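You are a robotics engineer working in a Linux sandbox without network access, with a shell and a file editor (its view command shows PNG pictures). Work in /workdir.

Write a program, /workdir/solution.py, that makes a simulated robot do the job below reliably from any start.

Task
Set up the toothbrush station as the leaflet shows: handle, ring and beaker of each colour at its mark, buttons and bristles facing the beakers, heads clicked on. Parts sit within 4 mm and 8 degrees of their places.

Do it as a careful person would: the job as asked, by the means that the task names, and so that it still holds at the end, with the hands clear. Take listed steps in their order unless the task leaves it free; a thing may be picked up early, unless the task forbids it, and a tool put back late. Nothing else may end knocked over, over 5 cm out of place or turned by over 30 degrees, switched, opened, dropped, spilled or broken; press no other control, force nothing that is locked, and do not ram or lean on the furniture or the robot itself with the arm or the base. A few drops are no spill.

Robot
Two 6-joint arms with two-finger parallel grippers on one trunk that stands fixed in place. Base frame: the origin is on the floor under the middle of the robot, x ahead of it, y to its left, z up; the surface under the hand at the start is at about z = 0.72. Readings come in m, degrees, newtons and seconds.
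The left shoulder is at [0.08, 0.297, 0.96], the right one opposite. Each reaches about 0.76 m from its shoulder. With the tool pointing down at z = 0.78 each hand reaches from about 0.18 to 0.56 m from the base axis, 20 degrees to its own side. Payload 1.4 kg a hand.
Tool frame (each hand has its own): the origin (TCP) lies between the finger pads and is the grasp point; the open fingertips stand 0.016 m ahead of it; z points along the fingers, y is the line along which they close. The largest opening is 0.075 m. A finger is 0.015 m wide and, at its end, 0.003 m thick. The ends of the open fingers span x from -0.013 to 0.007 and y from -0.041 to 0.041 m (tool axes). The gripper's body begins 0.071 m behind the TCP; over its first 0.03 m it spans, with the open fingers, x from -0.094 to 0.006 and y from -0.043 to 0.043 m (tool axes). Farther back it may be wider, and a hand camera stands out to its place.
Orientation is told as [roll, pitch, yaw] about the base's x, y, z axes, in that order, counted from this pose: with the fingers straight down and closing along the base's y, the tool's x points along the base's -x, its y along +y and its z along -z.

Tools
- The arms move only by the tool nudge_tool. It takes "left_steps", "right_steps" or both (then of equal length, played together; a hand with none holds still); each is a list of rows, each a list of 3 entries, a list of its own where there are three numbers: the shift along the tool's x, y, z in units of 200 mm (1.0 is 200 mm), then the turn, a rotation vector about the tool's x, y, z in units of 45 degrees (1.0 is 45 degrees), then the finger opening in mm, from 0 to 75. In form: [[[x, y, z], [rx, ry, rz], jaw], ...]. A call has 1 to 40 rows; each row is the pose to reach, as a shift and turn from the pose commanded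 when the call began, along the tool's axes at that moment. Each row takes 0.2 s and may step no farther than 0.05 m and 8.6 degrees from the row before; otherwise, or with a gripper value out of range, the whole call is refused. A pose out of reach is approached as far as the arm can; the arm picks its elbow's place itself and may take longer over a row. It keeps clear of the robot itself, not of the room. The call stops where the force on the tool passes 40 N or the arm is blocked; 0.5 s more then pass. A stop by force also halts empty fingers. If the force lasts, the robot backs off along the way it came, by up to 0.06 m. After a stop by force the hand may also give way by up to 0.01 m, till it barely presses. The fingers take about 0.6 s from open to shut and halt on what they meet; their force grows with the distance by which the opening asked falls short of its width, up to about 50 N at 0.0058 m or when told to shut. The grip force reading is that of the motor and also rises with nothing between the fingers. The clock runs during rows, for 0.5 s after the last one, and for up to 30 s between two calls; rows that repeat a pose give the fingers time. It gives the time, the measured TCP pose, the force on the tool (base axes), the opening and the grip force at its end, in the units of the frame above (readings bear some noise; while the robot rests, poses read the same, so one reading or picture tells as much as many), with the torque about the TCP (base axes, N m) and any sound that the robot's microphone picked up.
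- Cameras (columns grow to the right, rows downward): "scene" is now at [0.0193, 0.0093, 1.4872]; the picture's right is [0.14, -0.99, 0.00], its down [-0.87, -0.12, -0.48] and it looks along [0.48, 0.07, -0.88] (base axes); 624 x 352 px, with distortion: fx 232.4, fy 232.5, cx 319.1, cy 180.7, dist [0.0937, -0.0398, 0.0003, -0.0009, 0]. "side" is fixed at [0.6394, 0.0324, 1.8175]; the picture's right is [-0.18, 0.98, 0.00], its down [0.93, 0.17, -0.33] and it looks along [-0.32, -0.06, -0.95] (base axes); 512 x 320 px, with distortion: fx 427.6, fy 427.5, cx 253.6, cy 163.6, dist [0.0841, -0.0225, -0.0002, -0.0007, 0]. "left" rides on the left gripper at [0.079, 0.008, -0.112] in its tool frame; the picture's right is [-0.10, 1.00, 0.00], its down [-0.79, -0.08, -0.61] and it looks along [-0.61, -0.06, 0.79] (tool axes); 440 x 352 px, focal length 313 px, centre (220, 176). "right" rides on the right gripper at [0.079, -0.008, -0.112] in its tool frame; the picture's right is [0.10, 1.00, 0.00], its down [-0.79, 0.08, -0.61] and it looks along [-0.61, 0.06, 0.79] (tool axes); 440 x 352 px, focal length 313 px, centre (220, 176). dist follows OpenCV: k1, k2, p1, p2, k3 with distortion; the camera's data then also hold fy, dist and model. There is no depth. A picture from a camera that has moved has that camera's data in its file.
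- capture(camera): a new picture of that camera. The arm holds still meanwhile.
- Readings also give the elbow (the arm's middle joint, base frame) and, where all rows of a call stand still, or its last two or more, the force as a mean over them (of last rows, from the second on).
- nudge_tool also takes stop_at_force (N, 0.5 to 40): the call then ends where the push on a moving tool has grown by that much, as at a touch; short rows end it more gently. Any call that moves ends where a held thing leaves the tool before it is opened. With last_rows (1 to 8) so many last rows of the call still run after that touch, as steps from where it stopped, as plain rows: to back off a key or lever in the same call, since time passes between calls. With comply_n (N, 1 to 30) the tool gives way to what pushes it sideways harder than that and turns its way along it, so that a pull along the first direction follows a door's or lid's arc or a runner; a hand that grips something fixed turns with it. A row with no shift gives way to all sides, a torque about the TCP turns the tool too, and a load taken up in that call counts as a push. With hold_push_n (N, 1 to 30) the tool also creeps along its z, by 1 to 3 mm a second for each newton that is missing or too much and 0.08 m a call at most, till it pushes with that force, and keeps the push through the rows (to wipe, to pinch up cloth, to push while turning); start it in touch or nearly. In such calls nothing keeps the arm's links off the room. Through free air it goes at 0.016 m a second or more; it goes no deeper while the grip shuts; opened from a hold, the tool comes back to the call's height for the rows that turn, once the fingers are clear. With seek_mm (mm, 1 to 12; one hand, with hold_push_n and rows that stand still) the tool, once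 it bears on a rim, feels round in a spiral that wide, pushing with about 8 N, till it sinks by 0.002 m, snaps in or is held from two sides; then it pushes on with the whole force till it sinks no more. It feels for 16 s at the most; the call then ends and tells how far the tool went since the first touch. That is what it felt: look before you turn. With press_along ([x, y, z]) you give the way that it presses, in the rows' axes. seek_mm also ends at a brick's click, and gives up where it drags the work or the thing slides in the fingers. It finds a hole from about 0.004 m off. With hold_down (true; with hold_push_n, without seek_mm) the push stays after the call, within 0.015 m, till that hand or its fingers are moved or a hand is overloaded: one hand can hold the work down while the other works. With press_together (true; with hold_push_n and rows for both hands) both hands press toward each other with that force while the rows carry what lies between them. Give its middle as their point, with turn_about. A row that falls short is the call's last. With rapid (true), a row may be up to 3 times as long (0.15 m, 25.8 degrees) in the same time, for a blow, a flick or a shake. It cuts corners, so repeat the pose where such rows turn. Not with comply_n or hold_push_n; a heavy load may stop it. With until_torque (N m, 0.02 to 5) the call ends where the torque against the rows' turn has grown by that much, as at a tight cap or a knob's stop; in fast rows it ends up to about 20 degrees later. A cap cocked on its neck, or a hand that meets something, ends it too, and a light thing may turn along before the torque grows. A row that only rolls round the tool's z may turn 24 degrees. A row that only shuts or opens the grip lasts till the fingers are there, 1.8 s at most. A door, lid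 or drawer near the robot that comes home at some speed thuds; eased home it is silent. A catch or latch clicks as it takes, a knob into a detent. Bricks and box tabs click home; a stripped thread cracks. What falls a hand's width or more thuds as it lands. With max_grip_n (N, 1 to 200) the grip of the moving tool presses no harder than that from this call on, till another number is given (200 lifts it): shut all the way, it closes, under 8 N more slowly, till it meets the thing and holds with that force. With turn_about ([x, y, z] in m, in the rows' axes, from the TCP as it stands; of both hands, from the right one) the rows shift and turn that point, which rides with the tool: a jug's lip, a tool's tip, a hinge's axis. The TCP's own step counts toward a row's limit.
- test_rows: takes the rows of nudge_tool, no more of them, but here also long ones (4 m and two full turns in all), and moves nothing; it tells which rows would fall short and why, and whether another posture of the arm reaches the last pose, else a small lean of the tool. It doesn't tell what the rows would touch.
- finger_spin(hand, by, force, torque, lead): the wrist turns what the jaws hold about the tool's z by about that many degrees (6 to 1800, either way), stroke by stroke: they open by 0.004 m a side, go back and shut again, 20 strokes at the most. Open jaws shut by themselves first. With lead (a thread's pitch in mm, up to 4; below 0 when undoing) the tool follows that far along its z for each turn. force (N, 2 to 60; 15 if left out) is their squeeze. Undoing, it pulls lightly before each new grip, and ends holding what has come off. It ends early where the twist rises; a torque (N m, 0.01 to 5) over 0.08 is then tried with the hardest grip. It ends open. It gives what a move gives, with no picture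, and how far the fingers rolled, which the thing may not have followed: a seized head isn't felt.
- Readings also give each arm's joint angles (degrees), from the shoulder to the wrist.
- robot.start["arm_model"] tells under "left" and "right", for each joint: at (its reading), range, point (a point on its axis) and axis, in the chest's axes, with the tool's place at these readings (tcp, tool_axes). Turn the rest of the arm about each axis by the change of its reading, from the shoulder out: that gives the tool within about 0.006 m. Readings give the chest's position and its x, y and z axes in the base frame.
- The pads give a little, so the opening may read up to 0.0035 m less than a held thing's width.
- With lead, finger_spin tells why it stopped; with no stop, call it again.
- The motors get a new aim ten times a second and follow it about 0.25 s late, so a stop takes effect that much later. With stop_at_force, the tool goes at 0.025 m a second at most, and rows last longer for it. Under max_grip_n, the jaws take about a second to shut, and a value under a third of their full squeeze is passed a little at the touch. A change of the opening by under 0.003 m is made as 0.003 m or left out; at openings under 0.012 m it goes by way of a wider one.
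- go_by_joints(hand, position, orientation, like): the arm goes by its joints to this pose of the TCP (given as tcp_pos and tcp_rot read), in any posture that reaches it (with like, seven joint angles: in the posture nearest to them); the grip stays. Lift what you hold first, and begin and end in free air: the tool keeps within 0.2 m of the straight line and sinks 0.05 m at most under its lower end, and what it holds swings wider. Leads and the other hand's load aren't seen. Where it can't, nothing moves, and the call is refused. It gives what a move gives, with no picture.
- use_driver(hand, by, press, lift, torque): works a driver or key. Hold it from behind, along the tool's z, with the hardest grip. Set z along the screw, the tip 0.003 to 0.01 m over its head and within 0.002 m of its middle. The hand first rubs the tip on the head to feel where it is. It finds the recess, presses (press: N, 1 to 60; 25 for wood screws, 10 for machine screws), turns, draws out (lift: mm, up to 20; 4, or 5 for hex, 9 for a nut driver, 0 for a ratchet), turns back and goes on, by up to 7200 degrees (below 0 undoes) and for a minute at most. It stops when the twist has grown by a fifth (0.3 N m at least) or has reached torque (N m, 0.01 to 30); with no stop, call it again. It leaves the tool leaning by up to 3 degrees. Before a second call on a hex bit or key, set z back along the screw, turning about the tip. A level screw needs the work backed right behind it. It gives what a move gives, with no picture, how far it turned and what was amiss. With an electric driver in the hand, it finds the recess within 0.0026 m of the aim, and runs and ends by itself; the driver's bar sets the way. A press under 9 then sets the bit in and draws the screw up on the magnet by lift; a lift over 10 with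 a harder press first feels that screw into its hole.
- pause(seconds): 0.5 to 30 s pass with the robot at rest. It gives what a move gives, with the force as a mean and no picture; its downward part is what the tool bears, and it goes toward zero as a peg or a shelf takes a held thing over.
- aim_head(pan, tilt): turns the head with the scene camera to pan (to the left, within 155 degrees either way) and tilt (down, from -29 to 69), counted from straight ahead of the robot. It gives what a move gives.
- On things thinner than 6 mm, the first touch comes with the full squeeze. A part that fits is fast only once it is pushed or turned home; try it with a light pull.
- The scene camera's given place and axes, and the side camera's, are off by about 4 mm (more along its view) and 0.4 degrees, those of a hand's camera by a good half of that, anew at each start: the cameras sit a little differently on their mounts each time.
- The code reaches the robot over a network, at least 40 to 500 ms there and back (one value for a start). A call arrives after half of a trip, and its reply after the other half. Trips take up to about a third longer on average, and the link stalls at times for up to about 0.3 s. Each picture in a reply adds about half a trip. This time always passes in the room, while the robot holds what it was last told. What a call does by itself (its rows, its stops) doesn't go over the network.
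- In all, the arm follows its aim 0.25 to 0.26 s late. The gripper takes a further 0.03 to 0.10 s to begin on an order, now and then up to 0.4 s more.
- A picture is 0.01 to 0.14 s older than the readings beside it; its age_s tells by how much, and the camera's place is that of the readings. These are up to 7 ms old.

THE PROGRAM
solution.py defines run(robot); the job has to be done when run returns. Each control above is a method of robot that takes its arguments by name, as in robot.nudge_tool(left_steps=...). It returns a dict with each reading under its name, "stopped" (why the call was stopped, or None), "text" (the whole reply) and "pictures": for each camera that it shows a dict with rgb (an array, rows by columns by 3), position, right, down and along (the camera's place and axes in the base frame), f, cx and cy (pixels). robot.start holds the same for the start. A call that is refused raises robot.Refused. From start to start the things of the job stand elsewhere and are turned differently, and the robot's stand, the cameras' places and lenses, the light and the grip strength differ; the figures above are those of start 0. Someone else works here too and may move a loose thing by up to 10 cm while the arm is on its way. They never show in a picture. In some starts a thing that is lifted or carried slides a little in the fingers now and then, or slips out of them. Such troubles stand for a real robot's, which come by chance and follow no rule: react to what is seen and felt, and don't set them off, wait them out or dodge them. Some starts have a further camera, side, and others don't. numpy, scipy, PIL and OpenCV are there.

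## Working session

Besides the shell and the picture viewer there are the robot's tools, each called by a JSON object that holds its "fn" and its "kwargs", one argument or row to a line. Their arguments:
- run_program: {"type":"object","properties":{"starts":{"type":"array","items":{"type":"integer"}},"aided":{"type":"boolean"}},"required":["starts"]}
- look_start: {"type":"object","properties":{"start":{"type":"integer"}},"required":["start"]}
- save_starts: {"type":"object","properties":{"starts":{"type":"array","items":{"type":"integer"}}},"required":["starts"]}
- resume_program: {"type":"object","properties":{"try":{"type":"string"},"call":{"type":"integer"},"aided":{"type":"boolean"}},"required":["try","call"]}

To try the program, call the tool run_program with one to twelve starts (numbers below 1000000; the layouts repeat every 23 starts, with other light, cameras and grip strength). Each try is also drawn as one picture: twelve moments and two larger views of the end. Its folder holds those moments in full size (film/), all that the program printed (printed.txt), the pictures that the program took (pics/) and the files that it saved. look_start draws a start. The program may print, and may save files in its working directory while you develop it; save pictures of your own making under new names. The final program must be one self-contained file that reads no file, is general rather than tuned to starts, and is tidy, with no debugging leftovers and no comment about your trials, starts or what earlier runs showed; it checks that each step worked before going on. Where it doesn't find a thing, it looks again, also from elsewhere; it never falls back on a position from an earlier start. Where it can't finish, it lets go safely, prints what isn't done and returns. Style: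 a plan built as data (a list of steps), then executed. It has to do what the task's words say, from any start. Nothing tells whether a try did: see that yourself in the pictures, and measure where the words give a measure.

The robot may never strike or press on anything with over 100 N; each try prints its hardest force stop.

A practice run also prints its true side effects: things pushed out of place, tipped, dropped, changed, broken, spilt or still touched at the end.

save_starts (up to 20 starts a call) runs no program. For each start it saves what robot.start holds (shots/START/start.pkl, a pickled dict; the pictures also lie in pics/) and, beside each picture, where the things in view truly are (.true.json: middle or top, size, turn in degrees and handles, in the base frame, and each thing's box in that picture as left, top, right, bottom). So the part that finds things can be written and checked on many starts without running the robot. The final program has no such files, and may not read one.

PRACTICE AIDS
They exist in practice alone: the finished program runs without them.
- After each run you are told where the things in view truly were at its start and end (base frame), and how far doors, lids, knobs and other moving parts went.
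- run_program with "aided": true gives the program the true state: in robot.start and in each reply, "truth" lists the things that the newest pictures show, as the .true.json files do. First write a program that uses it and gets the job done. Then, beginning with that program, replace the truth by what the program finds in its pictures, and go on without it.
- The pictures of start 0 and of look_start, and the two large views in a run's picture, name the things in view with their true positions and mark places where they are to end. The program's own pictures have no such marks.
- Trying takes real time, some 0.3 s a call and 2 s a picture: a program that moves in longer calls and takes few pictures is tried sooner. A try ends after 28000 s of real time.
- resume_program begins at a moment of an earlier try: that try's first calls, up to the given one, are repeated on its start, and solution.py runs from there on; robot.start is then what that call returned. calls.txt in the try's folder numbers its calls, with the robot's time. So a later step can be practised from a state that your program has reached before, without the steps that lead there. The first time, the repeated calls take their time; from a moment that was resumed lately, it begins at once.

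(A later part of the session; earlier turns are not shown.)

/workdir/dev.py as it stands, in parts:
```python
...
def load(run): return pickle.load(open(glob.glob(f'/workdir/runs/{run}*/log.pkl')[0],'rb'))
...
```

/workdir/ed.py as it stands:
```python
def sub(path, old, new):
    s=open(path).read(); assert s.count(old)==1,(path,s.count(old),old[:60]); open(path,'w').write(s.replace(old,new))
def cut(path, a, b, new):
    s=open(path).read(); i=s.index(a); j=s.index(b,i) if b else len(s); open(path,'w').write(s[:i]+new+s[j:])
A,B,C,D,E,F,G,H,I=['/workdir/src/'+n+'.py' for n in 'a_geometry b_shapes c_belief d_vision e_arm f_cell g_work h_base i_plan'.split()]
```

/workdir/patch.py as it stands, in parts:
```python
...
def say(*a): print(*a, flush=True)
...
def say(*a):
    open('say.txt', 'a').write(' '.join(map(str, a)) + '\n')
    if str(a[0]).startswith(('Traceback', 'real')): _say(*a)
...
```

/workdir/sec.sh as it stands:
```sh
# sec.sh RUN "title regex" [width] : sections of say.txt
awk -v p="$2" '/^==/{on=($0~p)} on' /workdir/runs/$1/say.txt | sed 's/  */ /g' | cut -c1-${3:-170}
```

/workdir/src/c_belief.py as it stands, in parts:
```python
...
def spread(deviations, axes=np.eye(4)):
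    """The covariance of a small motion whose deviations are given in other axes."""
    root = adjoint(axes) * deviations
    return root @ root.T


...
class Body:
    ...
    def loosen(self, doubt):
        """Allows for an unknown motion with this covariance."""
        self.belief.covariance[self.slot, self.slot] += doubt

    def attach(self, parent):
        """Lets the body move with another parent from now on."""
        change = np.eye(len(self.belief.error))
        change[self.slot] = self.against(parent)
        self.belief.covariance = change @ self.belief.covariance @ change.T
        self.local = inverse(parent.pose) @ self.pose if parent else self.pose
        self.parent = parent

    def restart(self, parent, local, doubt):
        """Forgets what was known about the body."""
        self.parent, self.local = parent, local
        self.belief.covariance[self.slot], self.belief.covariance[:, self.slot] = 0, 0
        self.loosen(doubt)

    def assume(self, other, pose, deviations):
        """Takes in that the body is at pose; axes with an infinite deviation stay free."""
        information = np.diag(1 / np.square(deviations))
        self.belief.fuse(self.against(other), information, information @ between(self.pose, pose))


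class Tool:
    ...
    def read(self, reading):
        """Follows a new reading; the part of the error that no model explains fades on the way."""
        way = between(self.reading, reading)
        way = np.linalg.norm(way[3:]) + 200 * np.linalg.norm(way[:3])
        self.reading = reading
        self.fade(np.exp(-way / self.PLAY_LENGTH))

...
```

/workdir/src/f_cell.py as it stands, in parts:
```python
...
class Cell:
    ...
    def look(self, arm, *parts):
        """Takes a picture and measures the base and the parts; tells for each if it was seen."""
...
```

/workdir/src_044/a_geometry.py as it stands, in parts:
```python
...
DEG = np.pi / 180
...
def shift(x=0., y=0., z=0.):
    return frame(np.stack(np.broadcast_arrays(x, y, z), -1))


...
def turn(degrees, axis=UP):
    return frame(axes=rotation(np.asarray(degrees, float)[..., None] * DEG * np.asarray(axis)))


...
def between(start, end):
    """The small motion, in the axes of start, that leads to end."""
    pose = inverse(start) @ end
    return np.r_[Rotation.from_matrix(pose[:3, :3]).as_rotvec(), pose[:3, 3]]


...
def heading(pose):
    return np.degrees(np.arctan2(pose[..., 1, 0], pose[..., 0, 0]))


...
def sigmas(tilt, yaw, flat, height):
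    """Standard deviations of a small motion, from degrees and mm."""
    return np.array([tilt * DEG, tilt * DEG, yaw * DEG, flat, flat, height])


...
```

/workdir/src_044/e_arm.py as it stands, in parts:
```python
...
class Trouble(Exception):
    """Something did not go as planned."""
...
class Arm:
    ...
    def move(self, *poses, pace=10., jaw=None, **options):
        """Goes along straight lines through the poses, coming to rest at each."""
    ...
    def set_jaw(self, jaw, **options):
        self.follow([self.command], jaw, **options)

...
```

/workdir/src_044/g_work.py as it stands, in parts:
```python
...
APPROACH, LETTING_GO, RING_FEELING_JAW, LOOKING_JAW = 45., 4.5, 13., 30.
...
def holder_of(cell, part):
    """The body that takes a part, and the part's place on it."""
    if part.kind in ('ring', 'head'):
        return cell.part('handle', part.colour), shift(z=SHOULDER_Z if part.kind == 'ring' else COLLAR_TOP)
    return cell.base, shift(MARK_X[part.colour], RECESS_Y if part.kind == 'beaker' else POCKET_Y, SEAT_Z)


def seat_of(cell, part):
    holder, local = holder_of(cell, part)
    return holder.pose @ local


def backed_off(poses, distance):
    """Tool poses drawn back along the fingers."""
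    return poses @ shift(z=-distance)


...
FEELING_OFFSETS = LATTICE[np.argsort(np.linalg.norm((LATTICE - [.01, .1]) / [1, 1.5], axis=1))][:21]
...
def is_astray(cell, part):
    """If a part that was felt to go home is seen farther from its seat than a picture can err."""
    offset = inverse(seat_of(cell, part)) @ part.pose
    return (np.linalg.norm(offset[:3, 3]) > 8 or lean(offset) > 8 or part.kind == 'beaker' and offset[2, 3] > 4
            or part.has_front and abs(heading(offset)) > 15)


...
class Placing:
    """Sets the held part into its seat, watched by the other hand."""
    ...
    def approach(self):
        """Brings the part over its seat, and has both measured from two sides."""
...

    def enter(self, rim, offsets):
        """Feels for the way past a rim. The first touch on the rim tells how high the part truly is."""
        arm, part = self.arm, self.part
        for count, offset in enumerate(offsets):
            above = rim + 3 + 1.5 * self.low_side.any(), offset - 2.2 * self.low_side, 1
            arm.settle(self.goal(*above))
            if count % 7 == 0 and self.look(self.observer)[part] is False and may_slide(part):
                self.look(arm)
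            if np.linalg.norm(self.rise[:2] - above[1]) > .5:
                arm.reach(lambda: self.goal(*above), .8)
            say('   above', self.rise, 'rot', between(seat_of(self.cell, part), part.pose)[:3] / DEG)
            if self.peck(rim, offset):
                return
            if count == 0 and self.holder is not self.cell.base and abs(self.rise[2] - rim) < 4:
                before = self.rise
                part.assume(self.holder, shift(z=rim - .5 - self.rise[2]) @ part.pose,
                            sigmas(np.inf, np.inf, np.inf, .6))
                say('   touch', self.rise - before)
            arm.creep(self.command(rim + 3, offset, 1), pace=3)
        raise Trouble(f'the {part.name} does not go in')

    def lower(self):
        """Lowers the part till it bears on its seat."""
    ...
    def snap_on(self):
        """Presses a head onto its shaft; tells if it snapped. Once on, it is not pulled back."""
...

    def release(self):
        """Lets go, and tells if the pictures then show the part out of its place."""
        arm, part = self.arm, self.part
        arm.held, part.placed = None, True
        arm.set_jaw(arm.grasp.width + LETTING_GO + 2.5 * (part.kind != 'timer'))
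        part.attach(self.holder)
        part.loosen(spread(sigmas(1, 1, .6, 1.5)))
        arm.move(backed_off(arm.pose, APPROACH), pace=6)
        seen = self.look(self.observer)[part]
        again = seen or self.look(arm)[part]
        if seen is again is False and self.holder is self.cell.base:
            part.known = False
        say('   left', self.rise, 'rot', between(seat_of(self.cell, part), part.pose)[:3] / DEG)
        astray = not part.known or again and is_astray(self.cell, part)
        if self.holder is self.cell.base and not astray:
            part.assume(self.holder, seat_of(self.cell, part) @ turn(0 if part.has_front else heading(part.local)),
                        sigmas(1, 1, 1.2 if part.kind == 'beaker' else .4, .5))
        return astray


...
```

```bash
cd /workdir; for r in 460 464 468 476 481; do echo $r; sh sec.sh 044_start$r "(pink|green) ring" 120 | grep -E "grasp|above|peck|touch|push|left|miss" | head -34; done | cut -c1-110 | head -130
```

```text
460
 #191 v65 L: base n154 0.94 x1 d1.2; left tray n207 1.00 x0 d0.3
 grasp 3 20 141.1302643570312 -49.999999999999986
 #193 v66 L: left tray n257 0.98 x16 d3.8; pink ring n35 1.00 x3 d2.3
 miss [-0.3 -0.1 -0.6] width 17.9 18.2
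 above [ 1.1 1.1 29.4] rot [ -0. -0.3 -49.9]
 peck [0. 0.] -> [-1. -0.6 20.4] [-1.6 0. -0.2]
 above [ 0.3 -0.1 12.8] rot [ -0.1 -0.2 -49.9]
 peck [0. 0.] -> [-0.8 -0.3 0.1] [ 0.9 -0.5 0.4]
 push 2 [-0. 0.5 -0. ] [ 0. 0.1 -50.3] [-0.3 -0.8 2.2]
 left [-0.3 0.2 -0.1] rot [ 0.2 0.2 -50.1]
 #233 v77 L: base n129 0.77 x1 d0.9; left tray n203 0.99 x1 d0.5
 grasp 3 20 143.59303240162689 290.0
 #241 v79 L: left tray n115 1.00 x1 d0.1; green ring n41 1.00 x0 d0.5
 miss [-1.7 -0.3 -0.7] width 16.8 18.2
 above [-0.4 -0.2 29.6] rot [ -0.2 -0.1 -70.2]
 peck [0. 0.] -> [-0.6 0.1 20.2] [-0.3 0.2 0.2]
 above [ 0.1 -0.2 10.2] rot [ -0.1 -0. -70.1]
 peck [0. 0.] -> [1.1 1.8 7.8] [-1.4 0.2 1.2]
 touch [ 0. -0. 0.1]
 above [ 0.6 1.6 12.9] rot [ 0.4 -0.1 -69.6]
 peck [0.7 1.1] -> [0.8 3.9 7.7] [ 2.5 -1.9 2.8]
 above [-0.8 0.7 11.7] rot [ -0.1 0.1 -70.1]
 peck [-0.7 1.1] -> [0.3 3.3 7.8] [ 0.7 -0.6 1.9]
 above [ 0.6 -1. 10. ] rot [ -0.3 -0.1 -69.8]
 peck [ 0.7 -1.1] -> [1.1 1. 7.5] [-0.6 -0.1 0.7]
 above [-1.3 -1.3 11.7] rot [ 0.2 0.1 -69.8]
 peck [-0.7 -1.1] -> [-1.1 -0. 3.3] [-3.4 2.9 -0.7]
 push 2 [-0.9 -0. -0.8] [ 0.1 -0.1 -69.7] [-0.7 1.4 2.3]
 left [-0. -0.1 -0.7] rot [ 0.4 0.2 -69.9]
464
 #213 v71 L: base n257 0.91 x1 d0.8; left tray n207 0.99 x0 d0.2
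 grasp 3 20 85.92471222223071 0.0
 #216 v72 L: base n285 0.84 x2 d1.4; left tray MISS n171 0.35 x4/n169 0.49 x1 d3.4; pink ring n36 1.00 x11 d3.
 miss [-0.5 -0.7 -0.6] width 17.6 18.2
 above [ 0.1 -0.2 29.4] rot [-0. -0.1 -0.3]
 peck [0. 0.] -> [-0.2 0.5 20.6] [ 0.8 -0.4 0.4]
 above [-0.4 0.1 11.3] rot [-0. 0.3 -0.1]
 peck [0. 0.] -> [1.7 2. 7.7] [ 1.2 -0.9 2.8]
 touch [ 0. -0. 0.1]
 above [ 0. 0.9 11.4] rot [-0. 0.1 -0.3]
 peck [0.7 1.1] -> [2.2 3. 7.7] [ 0.2 -0.4 3.5]
 above [-0.3 0.9 11.3] rot [-0.1 0.1 -0.4]
 peck [-0.7 1.1] -> [0.8 3.4 7.8] [-0.9 0.1 1.9]
 above [ 0.5 -0.9 11.6] rot [ 0.2 0. -0.1]
 peck [ 0.7 -1.1] -> [2.4 1.1 7.9] [ 0.5 -1.7 2.3]
 above [-0.9 -1.1 10.9] rot [ 0. -0.1 -0.3]
 peck [-0.7 -1.1] -> [-0.6 -0.2 3.2] [0.5 0.3 0.4]
 push 2 [-0.8 0. -0.3] [ 0.1 -0. -0.4] [-1.4 1. 1.3]
 left [-0. 0.7 -0.8] rot [ 0.2 -0.1 -0.2]
 #267 v83 L: base n254 0.90 x1 d1.0; left tray n208 0.99 x0 d0.3
 grasp 3 28 416.3372230267171 30.0
 #269 v84 L: base n184 0.87 x2 d2.2; left tray MISS n238 0.23 x1/n232 0.52 x2 d8.3; green ring n35 1.00 x6 d1.
 miss [-0.4 -0. -0.3] width 17.2 18.2
 above [-0.4 0.6 29.7] rot [ 0. 0.1 29.9]
 peck [0. 0.] -> [-0.8 0.5 19.3] [ 0.2 -0.5 0.5]
 above [ 0.5 -0. 11.3] rot [-0.1 0.3 29.9]
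 peck [0. 0.] -> [2.1 1.5 7.2] [-0.2 -1.1 0.9]
 touch [0.1 0. 0.5]
 above [ 1. 1.2 12.3] rot [-0.1 -0.2 30.1]
 peck [0.7 1.1] -> [2.6 3.4 7.6] [ 0.5 -0.9 2.3]
 above [-0.8 0.8 11.1] rot [-0.1 0.1 30.1]
 peck [-0.7 1.1] -> [1.5 3.8 7.6] [-0.6 0.8 1.8]
 above [ 0.6 -0.9 11.7] rot [-0.1 0.1 29.8]
 peck [ 0.7 -1.1] -> [3.4 2.1 7.6] [ 0.3 -1.2 2. ]
468
 #238 v67 L: base n215 0.73 x1 d1.2; left tray n210 0.99 x1 d0.4
 grasp 3 20 96.47982265118198 -10.0
 #241 v68 L: base n248 0.70 x2/n233 0.45 x16 d5.9; left tray n104 0.88 x10 d1.8; pink ring n35 1.00 x0 d0.1
 miss [-0. -0. -0.4] width 17.7 18.2
 above [-0.1 -0.1 30.8] rot [ 0.2 0.1 -10.1]
 peck [0. 0.] -> [ 0.2 0.1 20.1] [-0.1 -0.3 -0.7]
 above [-0. -0.1 11.2] rot [ -0.1 -0. -10. ]
 peck [0. 0.] -> [0.7 3.2 7.3] [ 0.5 -1.3 3. ]
 touch [ 0. -0. 0.2]
 above [1.5 0.4 9.9] rot [ 0. 0. -9.9]
 peck [0.7 1.1] -> [1.6 4.5 7.8] [ 3.8 -0.8 2.1]
 above [-0.7 1.4 12.3] rot [ 0.1 -0.1 -10.2]
 peck [-0.7 1.1] -> [-0.5 4.4 7.7] [-0.2 0.5 1.8]
 above [-1.3 -1.8 9.1] rot [ -0.2 0.1 -10.2]
 peck [ 0.7 -1.1] -> [ 1.3 -0.9 2.4] [ 1.2 -0.4 0.3]
 push 2 [ 0.5 -1.3 -0.2] [ 0.1 -0.2 -10.1] [-0.9 1.2 0.5]
 left [-0.3 -0.2 0.3] rot [ -0. 0.2 -10.2]
 #293 v79 L: base n215 0.76 x2 d1.6; left tray n211 1.00 x1 d0.6
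 grasp 3 20 98.20905284802134 -10.0
 #295 v80 L: left tray n114 0.99 x1 d0.8; green ring n35 0.97 x3 d1.3
 miss [-0. 0.2 -1.3] width 16.9 18.2
 above [-0.4 0.1 31. ] rot [ 0.5 -0.1 -9.9]
 peck [0. 0.] -> [ 0.9 0.9 22.8] [-2.1 0.8 -0.7]
 above [ 0.5 -0.7 11.4] rot [ -0. -0. -10.]
 peck [0. 0.] -> [1.8 2.3 6.8] [ 1.1 -1.1 2.3]
 touch [ 0. -0.2 0.6]
 above [ 1. 0.4 10.1] rot [ -0.2 0.1 -10.1]
 peck [0.7 1.1] -> [1.6 3.9 7.7] [-2.1 0.2 0.8]
 above [-0.8 1. 9.1] rot [ -0.3 -0.1 -10.1]
 peck [-0.7 1.1] -> [1.3 3.5 7.7] [ 1.7 -1. 1.8]
 above [ 0.5 -1.2 11. ] rot [ 0. 0.1 -10.1]
 peck [ 0.7 -1.1] -> [ 0.8 -0.3 3.4] [-0.3 0.6 0. ]
 push 2 [-0.5 -0.5 -0.7] [ -0.1 -0.1 -10. ] [-0.7 0.3 0.4]
 left [-0.6 -0.1 0.1] rot [ 0.1 0.1 -10.2]
476
 #205 v65 L: base n229 0.90 x1 d0.8; left tray n231 0.99 x0 d0.3
 grasp 3 20 83.89831169884448 350.0
 #208 v66 L: base n216 0.93 x1 d0.8; left tray MISS n188 0.57 x10/n189 0.51 x2 d4.2; pink ring n35 0.97 x1 d1.
 miss [-1.2 -0.2 -1.3] width 17.6 18.2
 above [ 0.1 0.1 32.2] rot [ 0.2 -0.1 -9.8]
 peck [0. 0.] -> [-0.4 -0.2 20.1] [-1.6 1.1 -1.1]
 above [ 0.2 -0.5 12. ] rot [ 0.1 0. -9.9]
 peck [0. 0.] -> [0.4 0.4 3.3] [-0.6 0.4 -0.4]
 push 2 [ 0.2 -0.2 -0.5] [ 0. -0. -10.] [-0.6 -0.2 1.4]
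 left [ 0.5 -0. -0.2] rot [ 0.1 -0.4 -10.1]
 #247 v77 L: base n228 0.89 x1 d0.7; left tray n202 0.99 x0 d0.3
 grasp 3 28 434.1099378750089 0.0
 #249 v78 L: left tray MISS n162 0.57 x5/n172 0.60 x5 d3.8; green ring n34 1.00 x0 d0.7
 miss [ 0.6 -0.2 -0.9] width 17.6 18.2
 above [ 1. -0.9 29.4] rot [-0.1 0. 0.2]
 peck [0. 0.] -> [ 0. 0.8 21.1] [ 0. 0.3 -0.5]
 above [-0.3 0. 12. ] rot [0. 0. 0.]
 peck [0. 0.] -> [ 0.2 -0.3 3.9] [-0.4 0.8 0.5]
 push 2 [-0.8 -0.6 -0.8] [-0.2 0.1 0.1] [-0.9 0.6 2.4]
 left [-0. -0.1 -0. ] rot [ 0.2 0.1 -0.1]
481
 #208 v66 L: base n200 0.80 x2 d1.5; left tray n216 1.00 x1 d0.6
 grasp 3 20 85.35377561642258 0.0
 #211 v67 L: base n237 0.84 x2 d1.4; left tray MISS n121 0.50 x0/n140 0.73 x4 d3.4; pink ring n35 1.00 x1 d0.6
 miss [-1.1 -0.4 -0.8] width 17.9 18.2
 above [-0.1 1.5 30.3] rot [ 0.2 -0. -0.1]
 peck [0. 0.] -> [ 0.6 1.1 21.6] [ 0. -0.5 0. ]
 above [ 0.2 0.1 11.7] rot [-0.2 0.2 -0.2]
 peck [0. 0.] -> [0.9 2.3 7.2] [ 1.5 -1.4 1.8]
```

```bash
cd /workdir; cat > t67.py <<'EOF'
import glob,re,collections,numpy as np
np.set_printoptions(precision=1,suppress=True,linewidth=200)
S=collections.defaultdict(list); D=collections.defaultdict(list)
num=lambda s:np.array([float(x) for x in s.split()])
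for run in sorted(glob.glob('runs/04[0-4]*')):
    try: txt=open(run+'/say.txt').read().split('\n')
    except: continue
    title=''; seq=[]
    for l in txt:
        if l.startswith('=='): title=' '.join(l.split()[4:6]); n=0
        m=re.match(r' +above \[(.*?)\]',l)
        if m: ab=num(m[1])
        m=re.match(r' +peck \[(.*?)\] -> \[(.*?)\]',l)
        if m:
            off,r=num(m[1]),num(m[2]); kind=title.split()[1]
            rim={'ring':27 if ab[2]>22 else 8.5,'head':18,'beaker':6}.get(kind,24)
            ok=r[2]<rim-3; n+=1
            key=(kind,rim,title.split()[0] if kind in('ring','head') and rim!=27 else '')
            if not ok: D[key].append(r[:2]-off)
            if ok: S[key].append((n,*off)); n=0
for k in sorted(S):
    a=np.array(S[k]); print(k,len(a),'first',(a[:,0]==1).sum(),'others',sorted((int(n),x,y) for n,x,y in a.tolist() if n>1),'drift',np.mean(D[k],0) if D[k] else '')
EOF
python3 t67.py
```

```text
('beaker', 6, '') 119 first 118 others [(2, 1.5, 2.6)] drift [-4.8  4.2]
('dispenser', 24, '') 60 first 60 others [] drift 
('handle', 24, '') 148 first 143 others [(2, 0.7, 1.1), (2, 0.7, 1.1), (2, 0.7, 1.1), (2, 0.7, 1.1), (16, 2.0, -1.1)] drift [-1.2 -1.3]
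('head', 18, 'blue') 28 first 24 others [(3, -0.7, 1.1), (4, 0.7, -1.1), (4, 0.7, -1.1), (5, -0.7, -1.1)] drift [1.7 4.2]
('head', 18, 'green') 29 first 26 others [(2, 0.7, 1.1), (3, -0.7, 1.1), (4, 0.7, -1.1)] drift [2.6 3.3]
('head', 18, 'pink') 30 first 26 others [(2, 0.7, 1.1), (3, -0.7, 1.1), (4, 0.7, -1.1), (5, -0.7, -1.1)] drift [2.5 4.2]
('head', 18, 'yellow') 30 first 28 others [(2, 0.7, 1.1), (5, -0.7, -1.1)] drift [2.7 4. ]
('ring', 8.5, 'blue') 32 first 27 others [(3, -0.7, 1.1), (4, 0.7, -1.1), (4, 0.7, -1.1), (5, -0.7, -1.1), (5, -0.7, -1.1)] drift [1.3 3.1]
('ring', 8.5, 'green') 36 first 27 others [(3, -0.7, 1.1), (4, 0.7, -1.1), (4, 0.7, -1.1), (4, 0.7, -1.1), (4, 0.7, -1.1), (5, -0.7, -1.1), (5, -0.7, -1.1), (5, -0.7, -1.1), (5, -0.7, -1.1)] drift [1.6 2.5]
('ring', 8.5, 'pink') 37 first 27 others [(2, 0.7, 1.1), (4, 0.7, -1.1), (4, 0.7, -1.1), (4, 0.7, -1.1), (4, 0.7, -1.1), (4, 0.7, -1.1), (4, 0.7, -1.1), (4, 0.7, -1.1), (5, -0.7, -1.1), (5, -0.7, -1.1)] drift [1.  2.3]
('ring', 8.5, 'yellow') 37 first 37 others [] drift 
('ring', 27, '') 143 first 143 others [] drift 
('timer', 24, '') 30 first 30 others [] drift 
```

```bash
cd /workdir; cat > e2.py <<'EOF'
from ed import *
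cut(G,"    def release(self):",None,'''    def release(self, felt_home=True):
        """Lets go, looks, and tells if the part is in its place."""
        arm, part, in_base = self.arm, self.part, self.holder is self.cell.base
        arm.held, part.placed = None, True
        arm.set_jaw(arm.grasp.width + LETTING_GO + 2.5 * (part.kind != 'timer'))
        part.attach(self.holder)
        part.loosen(spread(sigmas(1, 1, .6, 1.5)))
        arm.move(backed_off(arm.pose, APPROACH), pace=6)
        seen = [self.look(self.observer)[part]]
        seen += [] if seen[0] else [self.look(arm)[part]]
        say('   left', self.rise, 'rot', between(seat_of(self.cell, part), part.pose)[:3] / DEG)
        if in_base or not felt_home:
            part.known = any(seen) or seen.count(False) <= felt_home
            part.placed = part.known and not (any(seen) and is_astray(self.cell, part))
        if not part.placed:
            part.attach(None)
        elif in_base:
            part.assume(self.holder, seat_of(self.cell, part) @ turn(0 if part.has_front else heading(part.local)),
                        sigmas(1, 1, 1.2 if part.kind == 'beaker' else .4, .5))
        return part.placed

    def has_fallen_in(self):
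        """If a part that has slipped out of the fingers right over its seat now sits in it."""
        part, rise = self.part, self.rise
        if part.kind == 'head' or np.linalg.norm(rise[:2]) > 8 or rise[2] > self.clear + 15:
            return False
        part.restart(self.holder, holder_of(self.cell, part)[1], spread(sigmas(2, 4, .6, 1)))
        part.known = True
        return self.release(felt_home=False)


def place(cell, arm, part):
    """Sets the held part into its seat."""
    placing = Placing(cell, arm)
    try:
        placing.approach()
        for rim in placing.kind.rims:
            placing.enter(rim)
        snapped = placing.snap_on() if part.kind == 'head' else placing.lower()
    except Trouble:
        if arm.held:
            arm.move(shift(z=max(placing.clear + 15 - placing.rise[2], 15)) @ arm.pose, pace=4)
        elif placing.has_fallen_in():
            return
        raise
    if not placing.release():
        raise Trouble(f'the {part.name} does not sit in its place')
    if part.kind == 'head' and not snapped:
        print(f'Not done: the {part.name} did not snap on')
''')
sub(G,'''    def enter(self, rim, offsets):
''','''    def offsets(self, rim):
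        """Where to try a rim, in order. A ring skids forward on the collar, so it is tried from the near side."""
        if rim > self.kind.rims[-1] or self.part.kind == 'beaker':
            return FEELING_OFFSETS[:9] * 2.3
        return (0, -.6) - FEELING_OFFSETS if self.part.kind == 'ring' else FEELING_OFFSETS

    def enter(self, rim):
''')
sub(G,"enumerate(offsets)","enumerate(self.offsets(rim))")
sub(G,"                before = self.rise\n","")
sub(G,"                say('   touch', self.rise - before)\n","")
EOF
python3 e2.py; ls -d runs/*start* | awk -F'start' '{ if ($2%23==19) print $0 }'; python3 - <<'EOF'
import pickle
L=pickle.load(open('/workdir/layouts.pkl','rb'))
for k in (19,18,0):
  for n,t in L[k].items():
    if 'ring' in n or 'tray' in n or 'blue brush' in n: print(k,n,{a:b for a,b in t.items() if a in('centre','yaw','foot_top_z','size')})
EOF
```

```text
runs/023_start42
runs/024_start42
runs/025_start42
runs/026_start42
runs/028_start134
runs/032_start19
runs/032_start203
runs/032_start226
runs/032_start249
runs/033_start19
runs/033_start203
runs/033_start226
runs/033_start249
runs/034_start19
runs/034_start203
runs/034_start226
runs/034_start249
19 blue brush handle {'centre': [0.52, 0.334, 0.796], 'size': [0.024, 0.02, 0.143], 'yaw': -90.0, 'foot_top_z': [0.725, 0.868]}
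19 blue marker ring {'centre': [0.299, 0.401, 0.729], 'size': [0.019, 0.019, 0.008], 'yaw': 140.0, 'foot_top_z': [0.725, 0.733]}
19 pink marker ring {'centre': [0.298, 0.311, 0.729], 'size': [0.019, 0.019, 0.008], 'yaw': -94.0, 'foot_top_z': [0.725, 0.733]}
19 green marker ring {'centre': [0.316, 0.494, 0.73], 'size': [0.019, 0.019, 0.008], 'yaw': 135.0, 'foot_top_z': [0.726, 0.734]}
19 yellow marker ring {'centre': [0.367, 0.372, 0.729], 'size': [0.019, 0.019, 0.008], 'yaw': 20.0, 'foot_top_z': [0.725, 0.733]}
18 blue brush handle {'centre': [0.47, 0.234, 0.796], 'size': [0.024, 0.02, 0.143], 'yaw': -90.0, 'foot_top_z': [0.725, 0.868]}
18 blue marker ring {'centre': [0.225, 0.268, 0.724], 'size': [0.019, 0.019, 0.008], 'yaw': -156.0, 'foot_top_z': [0.72, 0.728]}
18 pink marker ring {'centre': [0.335, 0.19, 0.729], 'size': [0.019, 0.019, 0.008], 'yaw': 117.0, 'foot_top_z': [0.725, 0.733]}
18 green marker ring {'centre': [0.25, 0.322, 0.729], 'size': [0.019, 0.019, 0.008], 'yaw': -126.0, 'foot_top_z': [0.725, 0.733]}
18 yellow marker ring {'centre': [0.262, 0.231, 0.729], 'size': [0.019, 0.019, 0.008], 'yaw': 93.0, 'foot_top_z': [0.725, 0.733]}
0 blue brush handle {'centre': [0.47, 0.284, 0.796], 'size': [0.024, 0.02, 0.143], 'yaw': -90.0, 'foot_top_z': [0.725, 0.868]}
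0 blue marker ring {'centre': [0.336, 0.312, 0.729], 'size': [0.019, 0.019, 0.008], 'yaw': 57.0, 'foot_top_z': [0.725, 0.733]}
0 pink marker ring {'centre': [0.29, 0.222, 0.729], 'size': [0.019, 0.019, 0.008], 'yaw': -90.0, 'foot_top_z': [0.725, 0.733]}
0 green marker ring {'centre': [0.309, 0.471, 0.724], 'size': [0.019, 0.019, 0.008], 'yaw': -50.0, 'foot_top_z': [0.72, 0.728]}
0 yellow marker ring {'centre': [0.325, 0.268, 0.729], 'size': [0.019, 0.019, 0.008], 'yaw': 18.0, 'foot_top_z': [0.725, 0.733]}
```

```bash
cd /workdir; ls exp*.py; for r in 032_start19 032_start203 032_start226 032_start249 033_start19 033_start203 033_start226 033_start249 034_start19 034_start203 034_start226 034_start249; do echo "--- $r"; tail -14 runs/$r/say.txt | sed 's/  */ /g' | cut -c1-130; done | head -150
```

```text
exp1.py
exp2.py
exp3.py
exp30.py
exp33.py
exp34.py
exp35.py
exp36.py
exp38.py
exp39.py
exp4.py
exp40.py
exp43.py
exp5.py
exp6.py
exp7.py
--- 032_start19
 grasp 3 20 92.88460214182088 0.0
 #36 v14 L: left tray n177 0.62 x4/n175 0.60 x2 d3.4; green ring n33 1.00 x11 d1.9
 felt 4.8 lag 9.2
 #42 v15 L: green ring n37 1.00 x4 d1.7
 miss [-1. 1.2 -0.7] width 18.2 18.2
 pull [-0.9 -0.9 3.3] rise [-0.7 -0.9 4. ] w 18.2
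 out 11 [-0.3 0.5 35.3 -1. -4.3 1. ] [ 0.9 -1.1 2. ] 17.2 [-0.11, -0.16, -0.77]
 #50 v16 L: 
 #51 STOPPED stopped in row 25 (left hand): the held thing left the tool; the commanded pose is now the measured one
! the green ring slipped out of the fingers
 vantage [8 340 55 0] [16 340 65 0] [16 340 45 0]
 #55 v17 L: base n155 0.65 x1/n117 0.60 x1 d8.7; left tray n138 0.91 x18/n138 0.91 x1 d4.0
tray [426. 372.5 716.6] -88.94271683622718
real 139s cpu 10s
--- 032_start203
 #30 v11 L: left tray n175 0.81 x2 d2.2; green ring n33 1.00 x0 d0.1
 felt 3.4 lag 7.9
 #36 v12 L: green ring n38 1.00 x0 d0.4
 miss [-0.1 0.2 -0.4] width 18.2 18.2
 pull [-1.3 -0.4 4.2] rise [-0.7 -1.1 3.2] w 18.2
 out 11 [ 0.5 0.6 36.1 -2.3 -1.6 0.5] [ 1.4 -0.6 2. ] 17.5 [0.0, 0.02, -0.55]
 #46 v13 L: 
 back [ 0.6 -1. 2.3 5.3 4.8 2.8] [-2.6 0.1 3. ] 17.2
 #48 STOPPED stopped in row 6 (left hand): the held thing left the tool; the commanded pose is now the measured one
! the green ring slipped out of the fingers
 vantage [8 340 55 0] [16 340 45 0] [16 340 65 0]
 #52 v14 L: base n162 0.65 x1/n130 0.57 x1 d8.5; left tray n130 0.92 x22/n132 0.92 x0 d4.4
tray [425.7 370. 717. ] -89.13515720377133
real 134s cpu 8s
--- 032_start226
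 back [ 0.2 -0.8 2.2 4. 4.2 2.9] [-2. -1.1 3. ] 17.7
 out 7 [ 0.6 0.5 -22.5 -0. 3.3 1.8] [-1.6 0.1 2.4] 16.7 [0.07, 0.0, 0.23]
 #62 v21 L: 
 back [ 0.6 0.2 -2.6 0.7 2.1 1.3] [-2.6 -4.3 2.9] 17.7
 pull [-0.6 -1.6 4. ] rise [-2.5 -1.7 3.6] w 17.7
 out 7 [-0.4 0.3 23.2 -0.5 -1.4 1.1] [-1.2 -1.9 2.3] 16.7 [0.0, 0.02, -0.13]
 #67 v22 L: 
 back [ 0.8 -1.5 1.7 8.3 5.6 3.8] [-2.9 -0.1 3.1] 17.3
 #69 STOPPED stopped in row 6 (left hand): the held thing left the tool; the commanded pose is now the measured one
! the green ring slipped out of the fingers
 vantage [8 340 55 0] [16 340 45 0] [16 340 65 0]
 #73 v23 L: base n151 0.63 x0/n113 0.57 x1 d8.4; left tray n135 0.91 x26/n135 0.89 x0 d3.2
tray [428.3 371.4 715.5] -89.18721662025953
real 206s cpu 11s
--- 032_start249
tray [425.2 372.7 717.4] -89.05347394273763
 grasp 3 20 92.44082315682412 0.0
 #36 v14 L: left tray n176 0.83 x3 d2.8; green ring n33 1.00 x0 d1.0
 felt 2.9 lag 7.4
 #42 v15 L: green ring n38 0.97 x2 d1.0
 miss [-0.9 1.1 1.7] width 18.0 18.2
 pull [-1.2 -0.7 4. ] rise [-0.4 -1. 3.4] w 18.0
 out 11 [-0.3 1.3 33.2 -2. -6.9 0.8] [-0.3 -1.7 -0.2] 16.8 [0.02, 0.01, -1.1]
 #52 v16 L: 
! the green ring slipped out of the fingers
 vantage [8 340 55 0] [16 340 65 0] [16 340 45 0]
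 #57 v17 L: base n157 0.64 x0/n123 0.58 x1 d8.2; left tray n130 0.93 x14 d2.3
tray [425.1 373.1 716.7] -89.00348464289868
real 138s cpu 9s
--- 033_start19
 #22 v8 L: left tray MISS n175 0.59 x3/n172 0.60 x2 d2.6; green ring n32 0.97 x1 d2.1
 felt 3.4 lag 7.9
 #28 v9 L: green ring n37 0.97 x0 d0.2
 miss [ 0.7 1. -0.2] width 18.2 18.2
 side [ 0. -1. -0.]
 pull [-0.9 -0.9 4. ] rise [-0.7 -0.6 3.5] w 18.2
 out 13 8 [ 7.6 0.1 -0.1 -1.7 0.1 -1.7] [-0.4 -3.2 -4.8] 18.2 [-0.75, 0.04, -0.01]
 out 13 16 [15.8 0.1 0.2 -1.9 0.8 -0.8] [ 0.5 -2.5 -5.1] 18.5 [-0.57, 0.07, 0.01]
 #39 STOPPED stopped in row 5 (left hand): the force on the tool passed its limit at 40 N (the readings are from after the stop); 
! the green ring slipped out of the fingers
 vantage [8 340 55 0] [16 340 65 0] [16 340 45 0]
 #45 v10 L: base MISS n128 0.59 x0/n97 0.64 x1 d9.1; left tray n135 0.93 x2 d1.3
tray [423.6 374.7 717.3] -89.27417925594642
real 102s cpu 6s
--- 033_start203
 grasp 3 20 86.86170294787028 0.0
 #22 v8 L: left tray n172 0.84 x3 d2.8; green ring n33 0.94 x0 d0.1
 felt 2.8 lag 7.3
 #28 v9 L: green ring n37 0.97 x1 d0.9
 miss [-1.6 1.4 -1.2] width 18.2 18.2
 side [-0. -1. -0.]
 pull [-0.2 -1.1 3.6] rise [-1.2 -0.3 3.7] w 18.2
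 out 17 10 [-9.7 1. -0.1 -3.3 -1.7 -1.8] [ 0. 2.6 -2.9] 18.2 [0.58, 0.07, 0.05]
 #40 STOPPED stopped in row 14 (left hand): the held thing left the tool; the commanded pose is now the measured one
! the green ring slipped out of the fingers
 vantage [8 340 55 0] [16 340 65 0] [16 340 45 0]
 #46 v10 L: base n164 0.64 x1/n130 0.56 x1 d8.6; left tray n132 0.90 x5 d1.3
tray [425.4 370. 718.2] -89.50828379137
real 99s cpu 5s
--- 033_start226
 grasp 3 28 145.00639715792448 300.0
 #22 v8 L: left tray n116 0.87 x2 d3.0; green ring n31 1.00 x1 d0.9
 felt 2.5 lag 7.0
 #28 v9 L: green ring n38 1.00 x1 d0.6
 miss [-0.7 0.1 -0.2] width 18.0 18.2
 side [ 0.8 -0.6 0. ]
 pull [-0.2 -0. 4.4] rise [-2. -2.6 3.3] w 18.0
 out 15 8 [ 4.4 6.8 0. -4.6 -2.3 -1. ] [-0.4 -1.6 -5.7] 18.0 [-0.31, -0.21, 0.05]
 #38 STOPPED stopped in row 12 (left hand): the held thing left the tool; the commanded pose is now the measured one
! the green ring slipped out of the fingers
 vantage [8 340 55 0] [16 340 45 0] [16 340 65 0]
 #44 v10 L: base MISS n125 0.56 x0/n94 0.62 x1 d9.4; left tray n136 0.93 x5 d2.2
tray [427.5 371.3 716.8] -89.27730733544547
real 121s cpu 7s
--- 033_start249
 found green ring [307.3 501.7 723.9] -96 err [-8.7 7.7 -2.1]
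 found yellow ring [359.4 379.6 723.9] -87 err [-7.6 7.6 -1.1]
 vantage [16 340 55 0] [8 340 65 0] [-8 340 55 0]
 #20 v7 L: base n179 0.71 x1 d1.0; left tray n207 0.92 x2 d3.4; blue handle n51 0.96 x0 d0.5; pink handle n42 0.90 x0 d0.4; yellow
tray [423.8 372.9 717.7] -89.62287660257508
 grasp 3 20 415.1755989254673 30.0
 #22 v8 L: base n142 0.73 x0 d0.8; left tray n213 0.51 x4/n201 0.79 x6 d9.2; green ring n35 0.71 x2 d2.5
 felt 2.0 lag 6.5
 #28 v9 L: base n112 0.73 x1 d0.9; green ring n41 0.83 x1 d0.6
! there is too little room at the green ring
 vantage [8 340 55 0] [16 340 65 0] [16 340 45 0]
 #34 v10 L: base n183 0.69 x1/n165 0.51 x1 d8.0; left tray MISS n133 0.23 x1/n127 0.92 x3 d10.0
tray [424.7 362.6 716.8] -89.20166087851439
real 63s cpu 7s
--- 034_start19
 #22 v8 L: left tray n118 0.94 x6 d4.0; green ring n35 0.97 x0 d0.9
 felt 3.4 lag 7.9
 #28 v9 L: green ring n40 1.00 x2 d1.1
 miss [-2.1 -1.7 -1.9]
 #34 v10 L: 
 side [1. 0. 0.] 17.8
 out 2 [ 0. 2. -0.2 -1.1 -0.5 -0.6] [ 1.6 1.2 -5.5] 17.8 [-0.02, -0.19, 0.01]
 #37 STOPPED stopped in row 11 (left hand): the held thing left the tool; the commanded pose is now the measured one
 out 6 [ 0.4 5.4 -0.1 3.4 2.9 2.8] [0. 0. 0.] 0.0 [-0.03, -0.07, 0.02]
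 out 10 [ 0.5 10.6 0.2 -1.4 2.6 0.3] [-2.1 -1.6 -5.6] 0.0 [-0.08, -0.04, 0.02]
 #39 v11 L: 
 back [ 0.2 -0.1 -0.1 1.2 2.6 2.5] [-1.9 -2.7 -1.4] 0.0
 #44 v12 L: green ring n37 0.95 x4 d1.8
real 121s cpu 6s
--- 034_start203
 #22 v8 L: left tray n121 0.93 x6 d4.2; green ring n35 0.97 x1 d0.9
 felt 1.8 lag 6.3
 #28 v9 L: green ring n41 1.00 x1 d0.8
 miss [-1.5 -0.6 -1.8]
 #34 v10 L: 
 side [1. 0. 0.] 17.8
 out 2 [ 0.2 -1.7 0.1 -0.8 0.4 -0.3] [-0.7 -0.1 -5.5] 17.8 [-0.01, 0.17, 0.0]
 #37 STOPPED stopped in row 8 (left hand): the held thing left the tool; the commanded pose is now the measured one
 out 6 [-0.1 -6.6 0.1 -0.3 -0.9 1. ] [-0. 0. 0.] 0.0 [0.02, 0.03, 0.02]
 out 10 [ -0.6 -10.7 0.3 1.4 -1.9 -1. ] [ 0.8 -0.2 -4.3] 0.0 [0.02, 0.04, 0.0]
 #39 v11 L: 
 back [-0.1 -0.5 -0. 0.8 0.2 1.6] [ 2.3 0.6 -1.6] 0.0
 #44 v12 L: green ring n36 0.97 x1 d0.7
real 116s cpu 6s
```

```bash
cd /workdir; for r in 023_start42 024_start42 025_start42 026_start42 028_start134; do echo "--- $r"; grep -E "pull|STOPPED|out |back |^!|grasp|lag|slide|push" runs/$r/say.txt | sed 's/  */ /g' | cut -c1-130 | tail -16; done; cat exp34.py | head -50
```

```text
--- 023_start42
! set in the sand timer there is no clear grasp of the sand timer #602
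! set in the sand timer there is no clear grasp of the sand timer #602
! set in the sand timer there is no clear grasp of the sand timer #602
! set in the sand timer there is no clear grasp of the sand timer #602
! set in the sand timer there is no clear grasp of the sand timer #602
! set in the sand timer there is no clear grasp of the sand timer #602
 grasp 58 40 91.2396156178822 0.0
! set in the blue beaker the blue beaker does not go in #655
! set in the blue beaker the base is no longer where it was #657
 push 2 [-0.3 -0.2 -2.7] [-0. 0.2 -1.9] [-0.9 -0.5 1.8]
 grasp 58 40 155.10259348624533 -50.000000000000014
 push 2 [0.1 0.7 0. ] [ 0.1 0.2 -49.1] [-0.5 -1.2 1.9]
 grasp 58 40 85.09935375463681 40.0
 push 2 [-0.1 0.8 -0.7] [-0. -0.1 40.4] [0.4 0.5 1.3]
 grasp 58 40 70.7659547038347 60.0
 push 2 [0.1 1.9 0.1] [ 0.4 -0.1 58.8] [1.3 1.3 1.2]
--- 024_start42
grasp green ring 20 0.0 tray -88.80424637610722
 felt 3.1 lag 7.1
R test foot [ 1. -0.6 5.3] rot [-0.1 -0.2 0. ] lag 3.9 w 18.0 #47
R twist 6 foot [1.8 1. 0.6] rot [ 0.2 -0.2 5.2] lag 9.6 w 18.0 #50
R twist -6 foot [-0.7 1.9 1. ] rot [ 0.5 -0.1 -5.3] lag 6.9 w 17.9 #51
R twist 6 foot [-1.7 3.4 1.2] rot [0.8 0.1 4.5] lag 5.7 w 17.9 #54
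R twist -6 foot [-0.8 5. 1.7] rot [ 0.9 0.1 -5.6] lag 5.1 w 17.3 #55
R twist end foot [-0.7 4.5 1.6] rot [ 0.8 0.3 -1.1] lag 5.7 w 17.3 #56
R test foot [1.7 1.7 6.4] rot [ 0.5 -0.3 -0.1] lag 3.4 w 16.8 #57
--- 025_start42
grasp green ring 20 1.4210854715202004e-14 tray -88.64525642964344
 felt 1.9 lag 5.9
R back foot [-0.3 -0.9 0. ] rot [0. 0. 0.1] F [ 0.9 1.8 -0.4] w 17.9 #49
 #59 STOPPED stopped in row 7 (left hand): the held thing left the tool; the commanded pose is now the measured one
Traceback (most recent call last):
<run_path>.Trouble: the green ring slipped out of the fingers
--- 026_start42
 grasp 3 20 89.56581317421728 0.0
 felt 2.9 lag 6.9
 pull [0.6 0.7 4.4] rise [-1.1 -1.1 2.9] w 18.0
 #49 STOPPED stopped in row 17 (left hand): the held thing left the tool; the commanded pose is now the measured one
Traceback (most recent call last):
<run_path>.Trouble: the green ring slipped out of the fingers
--- 028_start134
 grasp 58 48 97.75130347391627 40.0
! set in the blue beaker the blue beaker is no longer where it was #1013
 grasp 58 48 130.4453576745383 10.0
! set in the blue beaker the fingers missed the blue beaker #1027
 grasp 58 48 141.23040941500165 0.0
 lifted lag 2.8
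 push 2 [ 0.6 -0.5 -0.1] [-0.1 -0. -3. ] [ 0.1 -0.4 1.8]
 grasp 58 40 164.00747498462226 -50.0
 lifted lag 1.9
 push 2 [-1.1 0. 1.6] [ -0.1 0.1 -49.7] [ 0. -1. 2.1]
 grasp 58 40 99.92652457797054 40.000000000000014
 lifted lag 3.8
 push 2 [-0.4 0. -0.5] [ 0. 0. 38.7] [ 0.6 -0.9 1.6]
 grasp 58 48 144.26964282789532 -40.0
 lifted lag 1.9
 push 2 [-0.7 1.2 1.9] [ 0.2 0.4 -40.5] [0.1 1.1 2.7]
KS = {230.9: 19, 249.9: 203, 234.5: 226, 267.1: 249}
def run(robot):
    K = KS[min(KS, key=lambda f: abs(f - robot.start['pictures']['scene']['f']))]
    VAR = {19: 0, 203: 1, 226: 2, 249: 3}[K]
    cell = Cell(robot)
    say('variant', K, VAR)
    find_base(cell)
    arm = cell.arms[0]
    cell.search(arm, cell.waiting(arm), tray_spots(cell, arm)); cell.measure_tray(0)
    part, tray = cell.part('ring', 'green'), cell.trays[0]
    say('tray', tray.pose[:3, 3], heading(tray.pose))
    tilt = (4, 12, 12, 20)[VAR]
    for yaw in (90, -90):
        grasp = Grasp(part, 4.2, tilt, yaw + heading(tray.pose) + 90 - heading(upright(part.pose)))
        s = arm.slack(upright(part.pose) @ grasp.local)
        say('slack', yaw, s)
        if s > 5: break
    goal = pose_on(part, grasp.local)
    come_near(cell, arm, part, goal, 30.)
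    arm.move(shift(z=20) @ goal(), pace=8, jaw=RING_FEELING_JAW)
    feel_height(arm, part, shift(z=13) @ goal(), RING_HEIGHT, (4.5,))
    arm.set_jaw(30); cell.look(arm, part); arm.set_jaw(24)
    arm.reach(lambda: shift(z=10) @ goal(), .8)
    arm.creep(arm.command_for(shift(z=-3) @ goal()), pace=2.5)
    say('   miss', between(goal(), arm.pose)[3:])
    arm.set_jaw(0, max_grip_n=200)
    cell.look(arm)
    start, foot = arm.pose, part.pose[:3, 3]
    side = unit(start[:3, 1] * [1, 1, 0]); side *= np.sign(side[0])
    say('   side', side, arm.width)
    for sign, amp, down in [(1, 10, 6), (-1, 10, 6), (1, 16, 6), (-1, 16, 6)][VAR % 2:]:
        pivot = frame(foot + sign * 10 * side + 4 * UP)
        axis = np.cross(UP, sign * side)
        path = pivot @ turn(np.arange(0, amp + 1, 2), axis) @ inverse(pivot) @ start
        point = carry(inverse(start), pivot[None, :3, 3])[0]
        arm.creep(arm.pressing(start, -down * UP, point), pace=6)
        for chunk in np.array_split(np.arange(len(path)), 3):
            arm.creep(*[arm.pressing(path[k], -down * UP, point, min(k / 3, 1) * 500 * axis) for k in chunk], pace=6)
            say('   out', 2 * chunk[-1], between(pivot, arm.pose @ inverse(start) @ pivot) / ([DEG] * 3 + [1] * 3), arm.pull(), round(arm.width, 1), LOG['calls'][-1][3][arm.name + '_torque'])
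        cell.look(arm)
        arm.creep(arm.command_for(path[-1]), pace=6)
        arm.creep(*[arm.command_for(pose) for pose in path[::-1]], pace=8)
        say('   back', between(pivot, arm.pose @ inverse(start) @ pivot) / ([DEG] * 3 + [1] * 3), arm.pull(), arm.width)
        if arm.width < 10: break
        arm.creep(arm.command_for(shift(z=7) @ start))
        say('   pull', arm.pull(), 'rise', (arm.pose - start)[:3, 3], 'w', arm.width)
        if arm.pull()[2] < 1.8: break
        arm.creep(arm.command_for(shift(z=-2) @ start)); arm.set_jaw(24); arm.creep(arm.command_for(shift(z=-3) @ start)); arm.set_jaw(0)
    arm.set_jaw(40); arm.move(backed_off(arm.pose, 40)); cell.look(arm, part)
```

```bash
cd /workdir; cat > t68.py <<'EOF'
import glob,re,collections
C=collections.Counter(); N=collections.Counter(); ex=collections.defaultdict(list)
for run in sorted(glob.glob('runs/044*')):
    title=''
    for l in open(run+'/say.txt'):
        if l.startswith('=='): title=' '.join(l.split()[4:6])
        m=re.match(r' #\d+ v(\d+) ([LR]): (.*)',l)
        if not m: continue
        for s in m[3].split('; '):
            name=re.sub(r'( MISS)? n\d.*','',s)
            if not name.strip(): continue
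            key=(name.split()[-1] if 'disp' not in name else name,'own' if name==title else 'other',m[2]); N[key]+=1
            if 'MISS' in s: C[key]+=1; ex[key].append(f'{run[14:]}:{m[1]}')
for k in sorted(N): print(k,N[k],C[k],' '.join(ex[k][:14]) if k[1]=='own' else '')
EOF
python3 t68.py; sh sec.sh 044_start475 "yellow head" 150 | head -24;  sh sec.sh 044_start482 "pink beaker" 170 | head -20
```

```text
('base', 'other', 'L') 917 88 
('base', 'other', 'R') 737 16 
('beaker', 'other', 'L') 256 11 
('beaker', 'other', 'R') 222 11 
('beaker', 'own', 'L') 184 6 463:220 468:210 476:208 476:210 477:208 482:259
('beaker', 'own', 'R') 252 33 460:211 463:219 463:221 464:213 465:189 465:209 465:219 467:214 468:199 468:211 468:220 471:194 471:214 471:224
('finger', 'other', 'L') 60 0 
('finger', 'other', 'R') 626 3 
('handle', 'other', 'L') 2216 57 
('handle', 'other', 'R') 2224 57 
('handle', 'own', 'L') 246 0 
('handle', 'own', 'R') 180 0 
('head', 'other', 'L') 76 0 
('head', 'own', 'L') 238 7 464:109 464:112 464:119 467:140 476:133 481:130 482:150
('head', 'own', 'R') 146 1 477:109
('mint dispenser', 'other', 'R') 11 0 
('mint dispenser', 'own', 'L') 56 1 477:151
('mint dispenser', 'own', 'R') 80 11 460:142 463:148 463:151 463:155 465:142 467:150 475:155 476:143 477:142 477:145 481:150
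('orange dispenser', 'other', 'R') 25 1 
('orange dispenser', 'own', 'L') 66 0 
('orange dispenser', 'own', 'R') 75 1 465:154
('ring', 'other', 'L') 59 0 
('ring', 'own', 'L') 293 7 463:54 463:61 471:70 471:78 471:85 481:59 481:79
('ring', 'own', 'R') 172 14 460:61 460:62 463:62 463:63 463:65 463:67 463:68 465:56 467:66 468:87 468:88 476:86 481:58 481:63
('timer', 'other', 'R') 23 0 
('timer', 'own', 'L') 57 2 464:180 464:182
('timer', 'own', 'R') 73 0 
('tray', 'other', 'L') 260 25 
('tray', 'other', 'R') 106 1 
== set in the yellow head 0 1115s
 vantage [-16 340 55 0] [-24 340 45 0] [-8 340 45 0]
 #502 v137 L: base n411 0.88 x0 d0.7; left tray n124 1.00 x1 d0.2
 grasp 16 44 90.0 0.0
 #504 v138 L: base MISS n122 0.37 x6/n114 0.92 x18 d6.1; left tray n200 0.98 x0 d0.2; yellow head n101 0.87 x3 d1.5
 felt 1.3 lag 5.1
 #510 v139 L: yellow head n40 0.49 x8/n65 0.83 x3 d7.8
! set in the yellow head the yellow head is not between the fingers #511
== set in the yellow head 1 1145s
 vantage [-16 380 55 0] [-40 340 55 0] [8 340 55 0]
 #514 v140 L: base n407 0.87 x1 d0.9
 found yellow head [468.5 177.5 724.7] -91 
 vantage [-16 380 55 0] [-40 340 55 0] [8 340 55 0]
 #516 v141 L: base n421 0.89 x5 d1.5; left tray n174 1.00 x1 d0.6
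 grasp 16 44 90.0 0.0
 #518 v142 L: base MISS n125 0.45 x4/n110 0.85 x17 d5.8; left tray n198 0.99 x0 d0.4; yellow head n99 0.90 x6 d1.4
 felt 1.1 lag 5.0
 #524 v143 L: yellow head n34 0.64 x9/n18 0.49 x11 d19.5
 miss [ 0.5 0.8 -0.1] width 13.2 13.4
 lifted lag 2.8
 #529 v144 L: yellow head n41 0.98 x3 d1.6
 vantage [72 310 20 0] [64 350 12 0] [80 280 12 0]
 #531 v145 R: base n247 0.99 x0 d0.6; blue handle n18 0.83 x1 d0.3; pink handle n24 0.92 x0 d0.2; green handle n33 0.97 x0 d0.1; yellow handle n63 0.8
 #533 v146 L: green handle n57 0.96 x2 d1.2; yellow handle n74 0.92 x0 d0.3; yellow head n44 0.93 x0 d0.3
== set in the pink beaker 0 1547s
 vantage [-8 340 55 0] [-16 340 45 0] [0 340 45 0]
 #708 v244 R: base n153 0.65 x0/n153 0.65 x0 d0.1; right tray n180 0.99 x1 d0.5
 grasp 58 48 152.75794839646207 -20.0
 #710 v245 R: base n187 0.73 x0 d0.4; pink beaker n132 0.92 x6 d1.9
 #713 v246 R: base n174 0.80 x1 d0.2; pink beaker n187 0.84 x3 d0.9
 miss [-0.8 -0.3 0. ] width 51.7 52.3
 lifted lag 2.6
 #716 v247 R: base n222 0.82 x0 d0.5; pink beaker n188 0.42 x5/n147 0.88 x12 d14.4
! set in the pink beaker the pink beaker slid in the fingers #719
== set in the pink beaker 1 1578s
 vantage [8 340 55 0] [-16 380 55 0] [-40 340 55 0]
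 #721 v248 R: base n165 0.69 x0/n163 0.67 x0 d0.8; right tray n198 0.99 x0 d0.4
 grasp 58 48 392.67286470209785 -260.0
 #723 v249 R: pink beaker n128 0.93 x4 d2.2
 #726 v250 R: pink beaker n198 0.84 x2 d1.2
 miss [-0.9 0.6 0. ] width 52.6 52.3
 lifted lag 4.5
 #729 v251 R: pink beaker n179 0.87 x1 d0.8
 vantage [-24 350 28 0] [-40 350 36 0] [-64 280 20 0]
```

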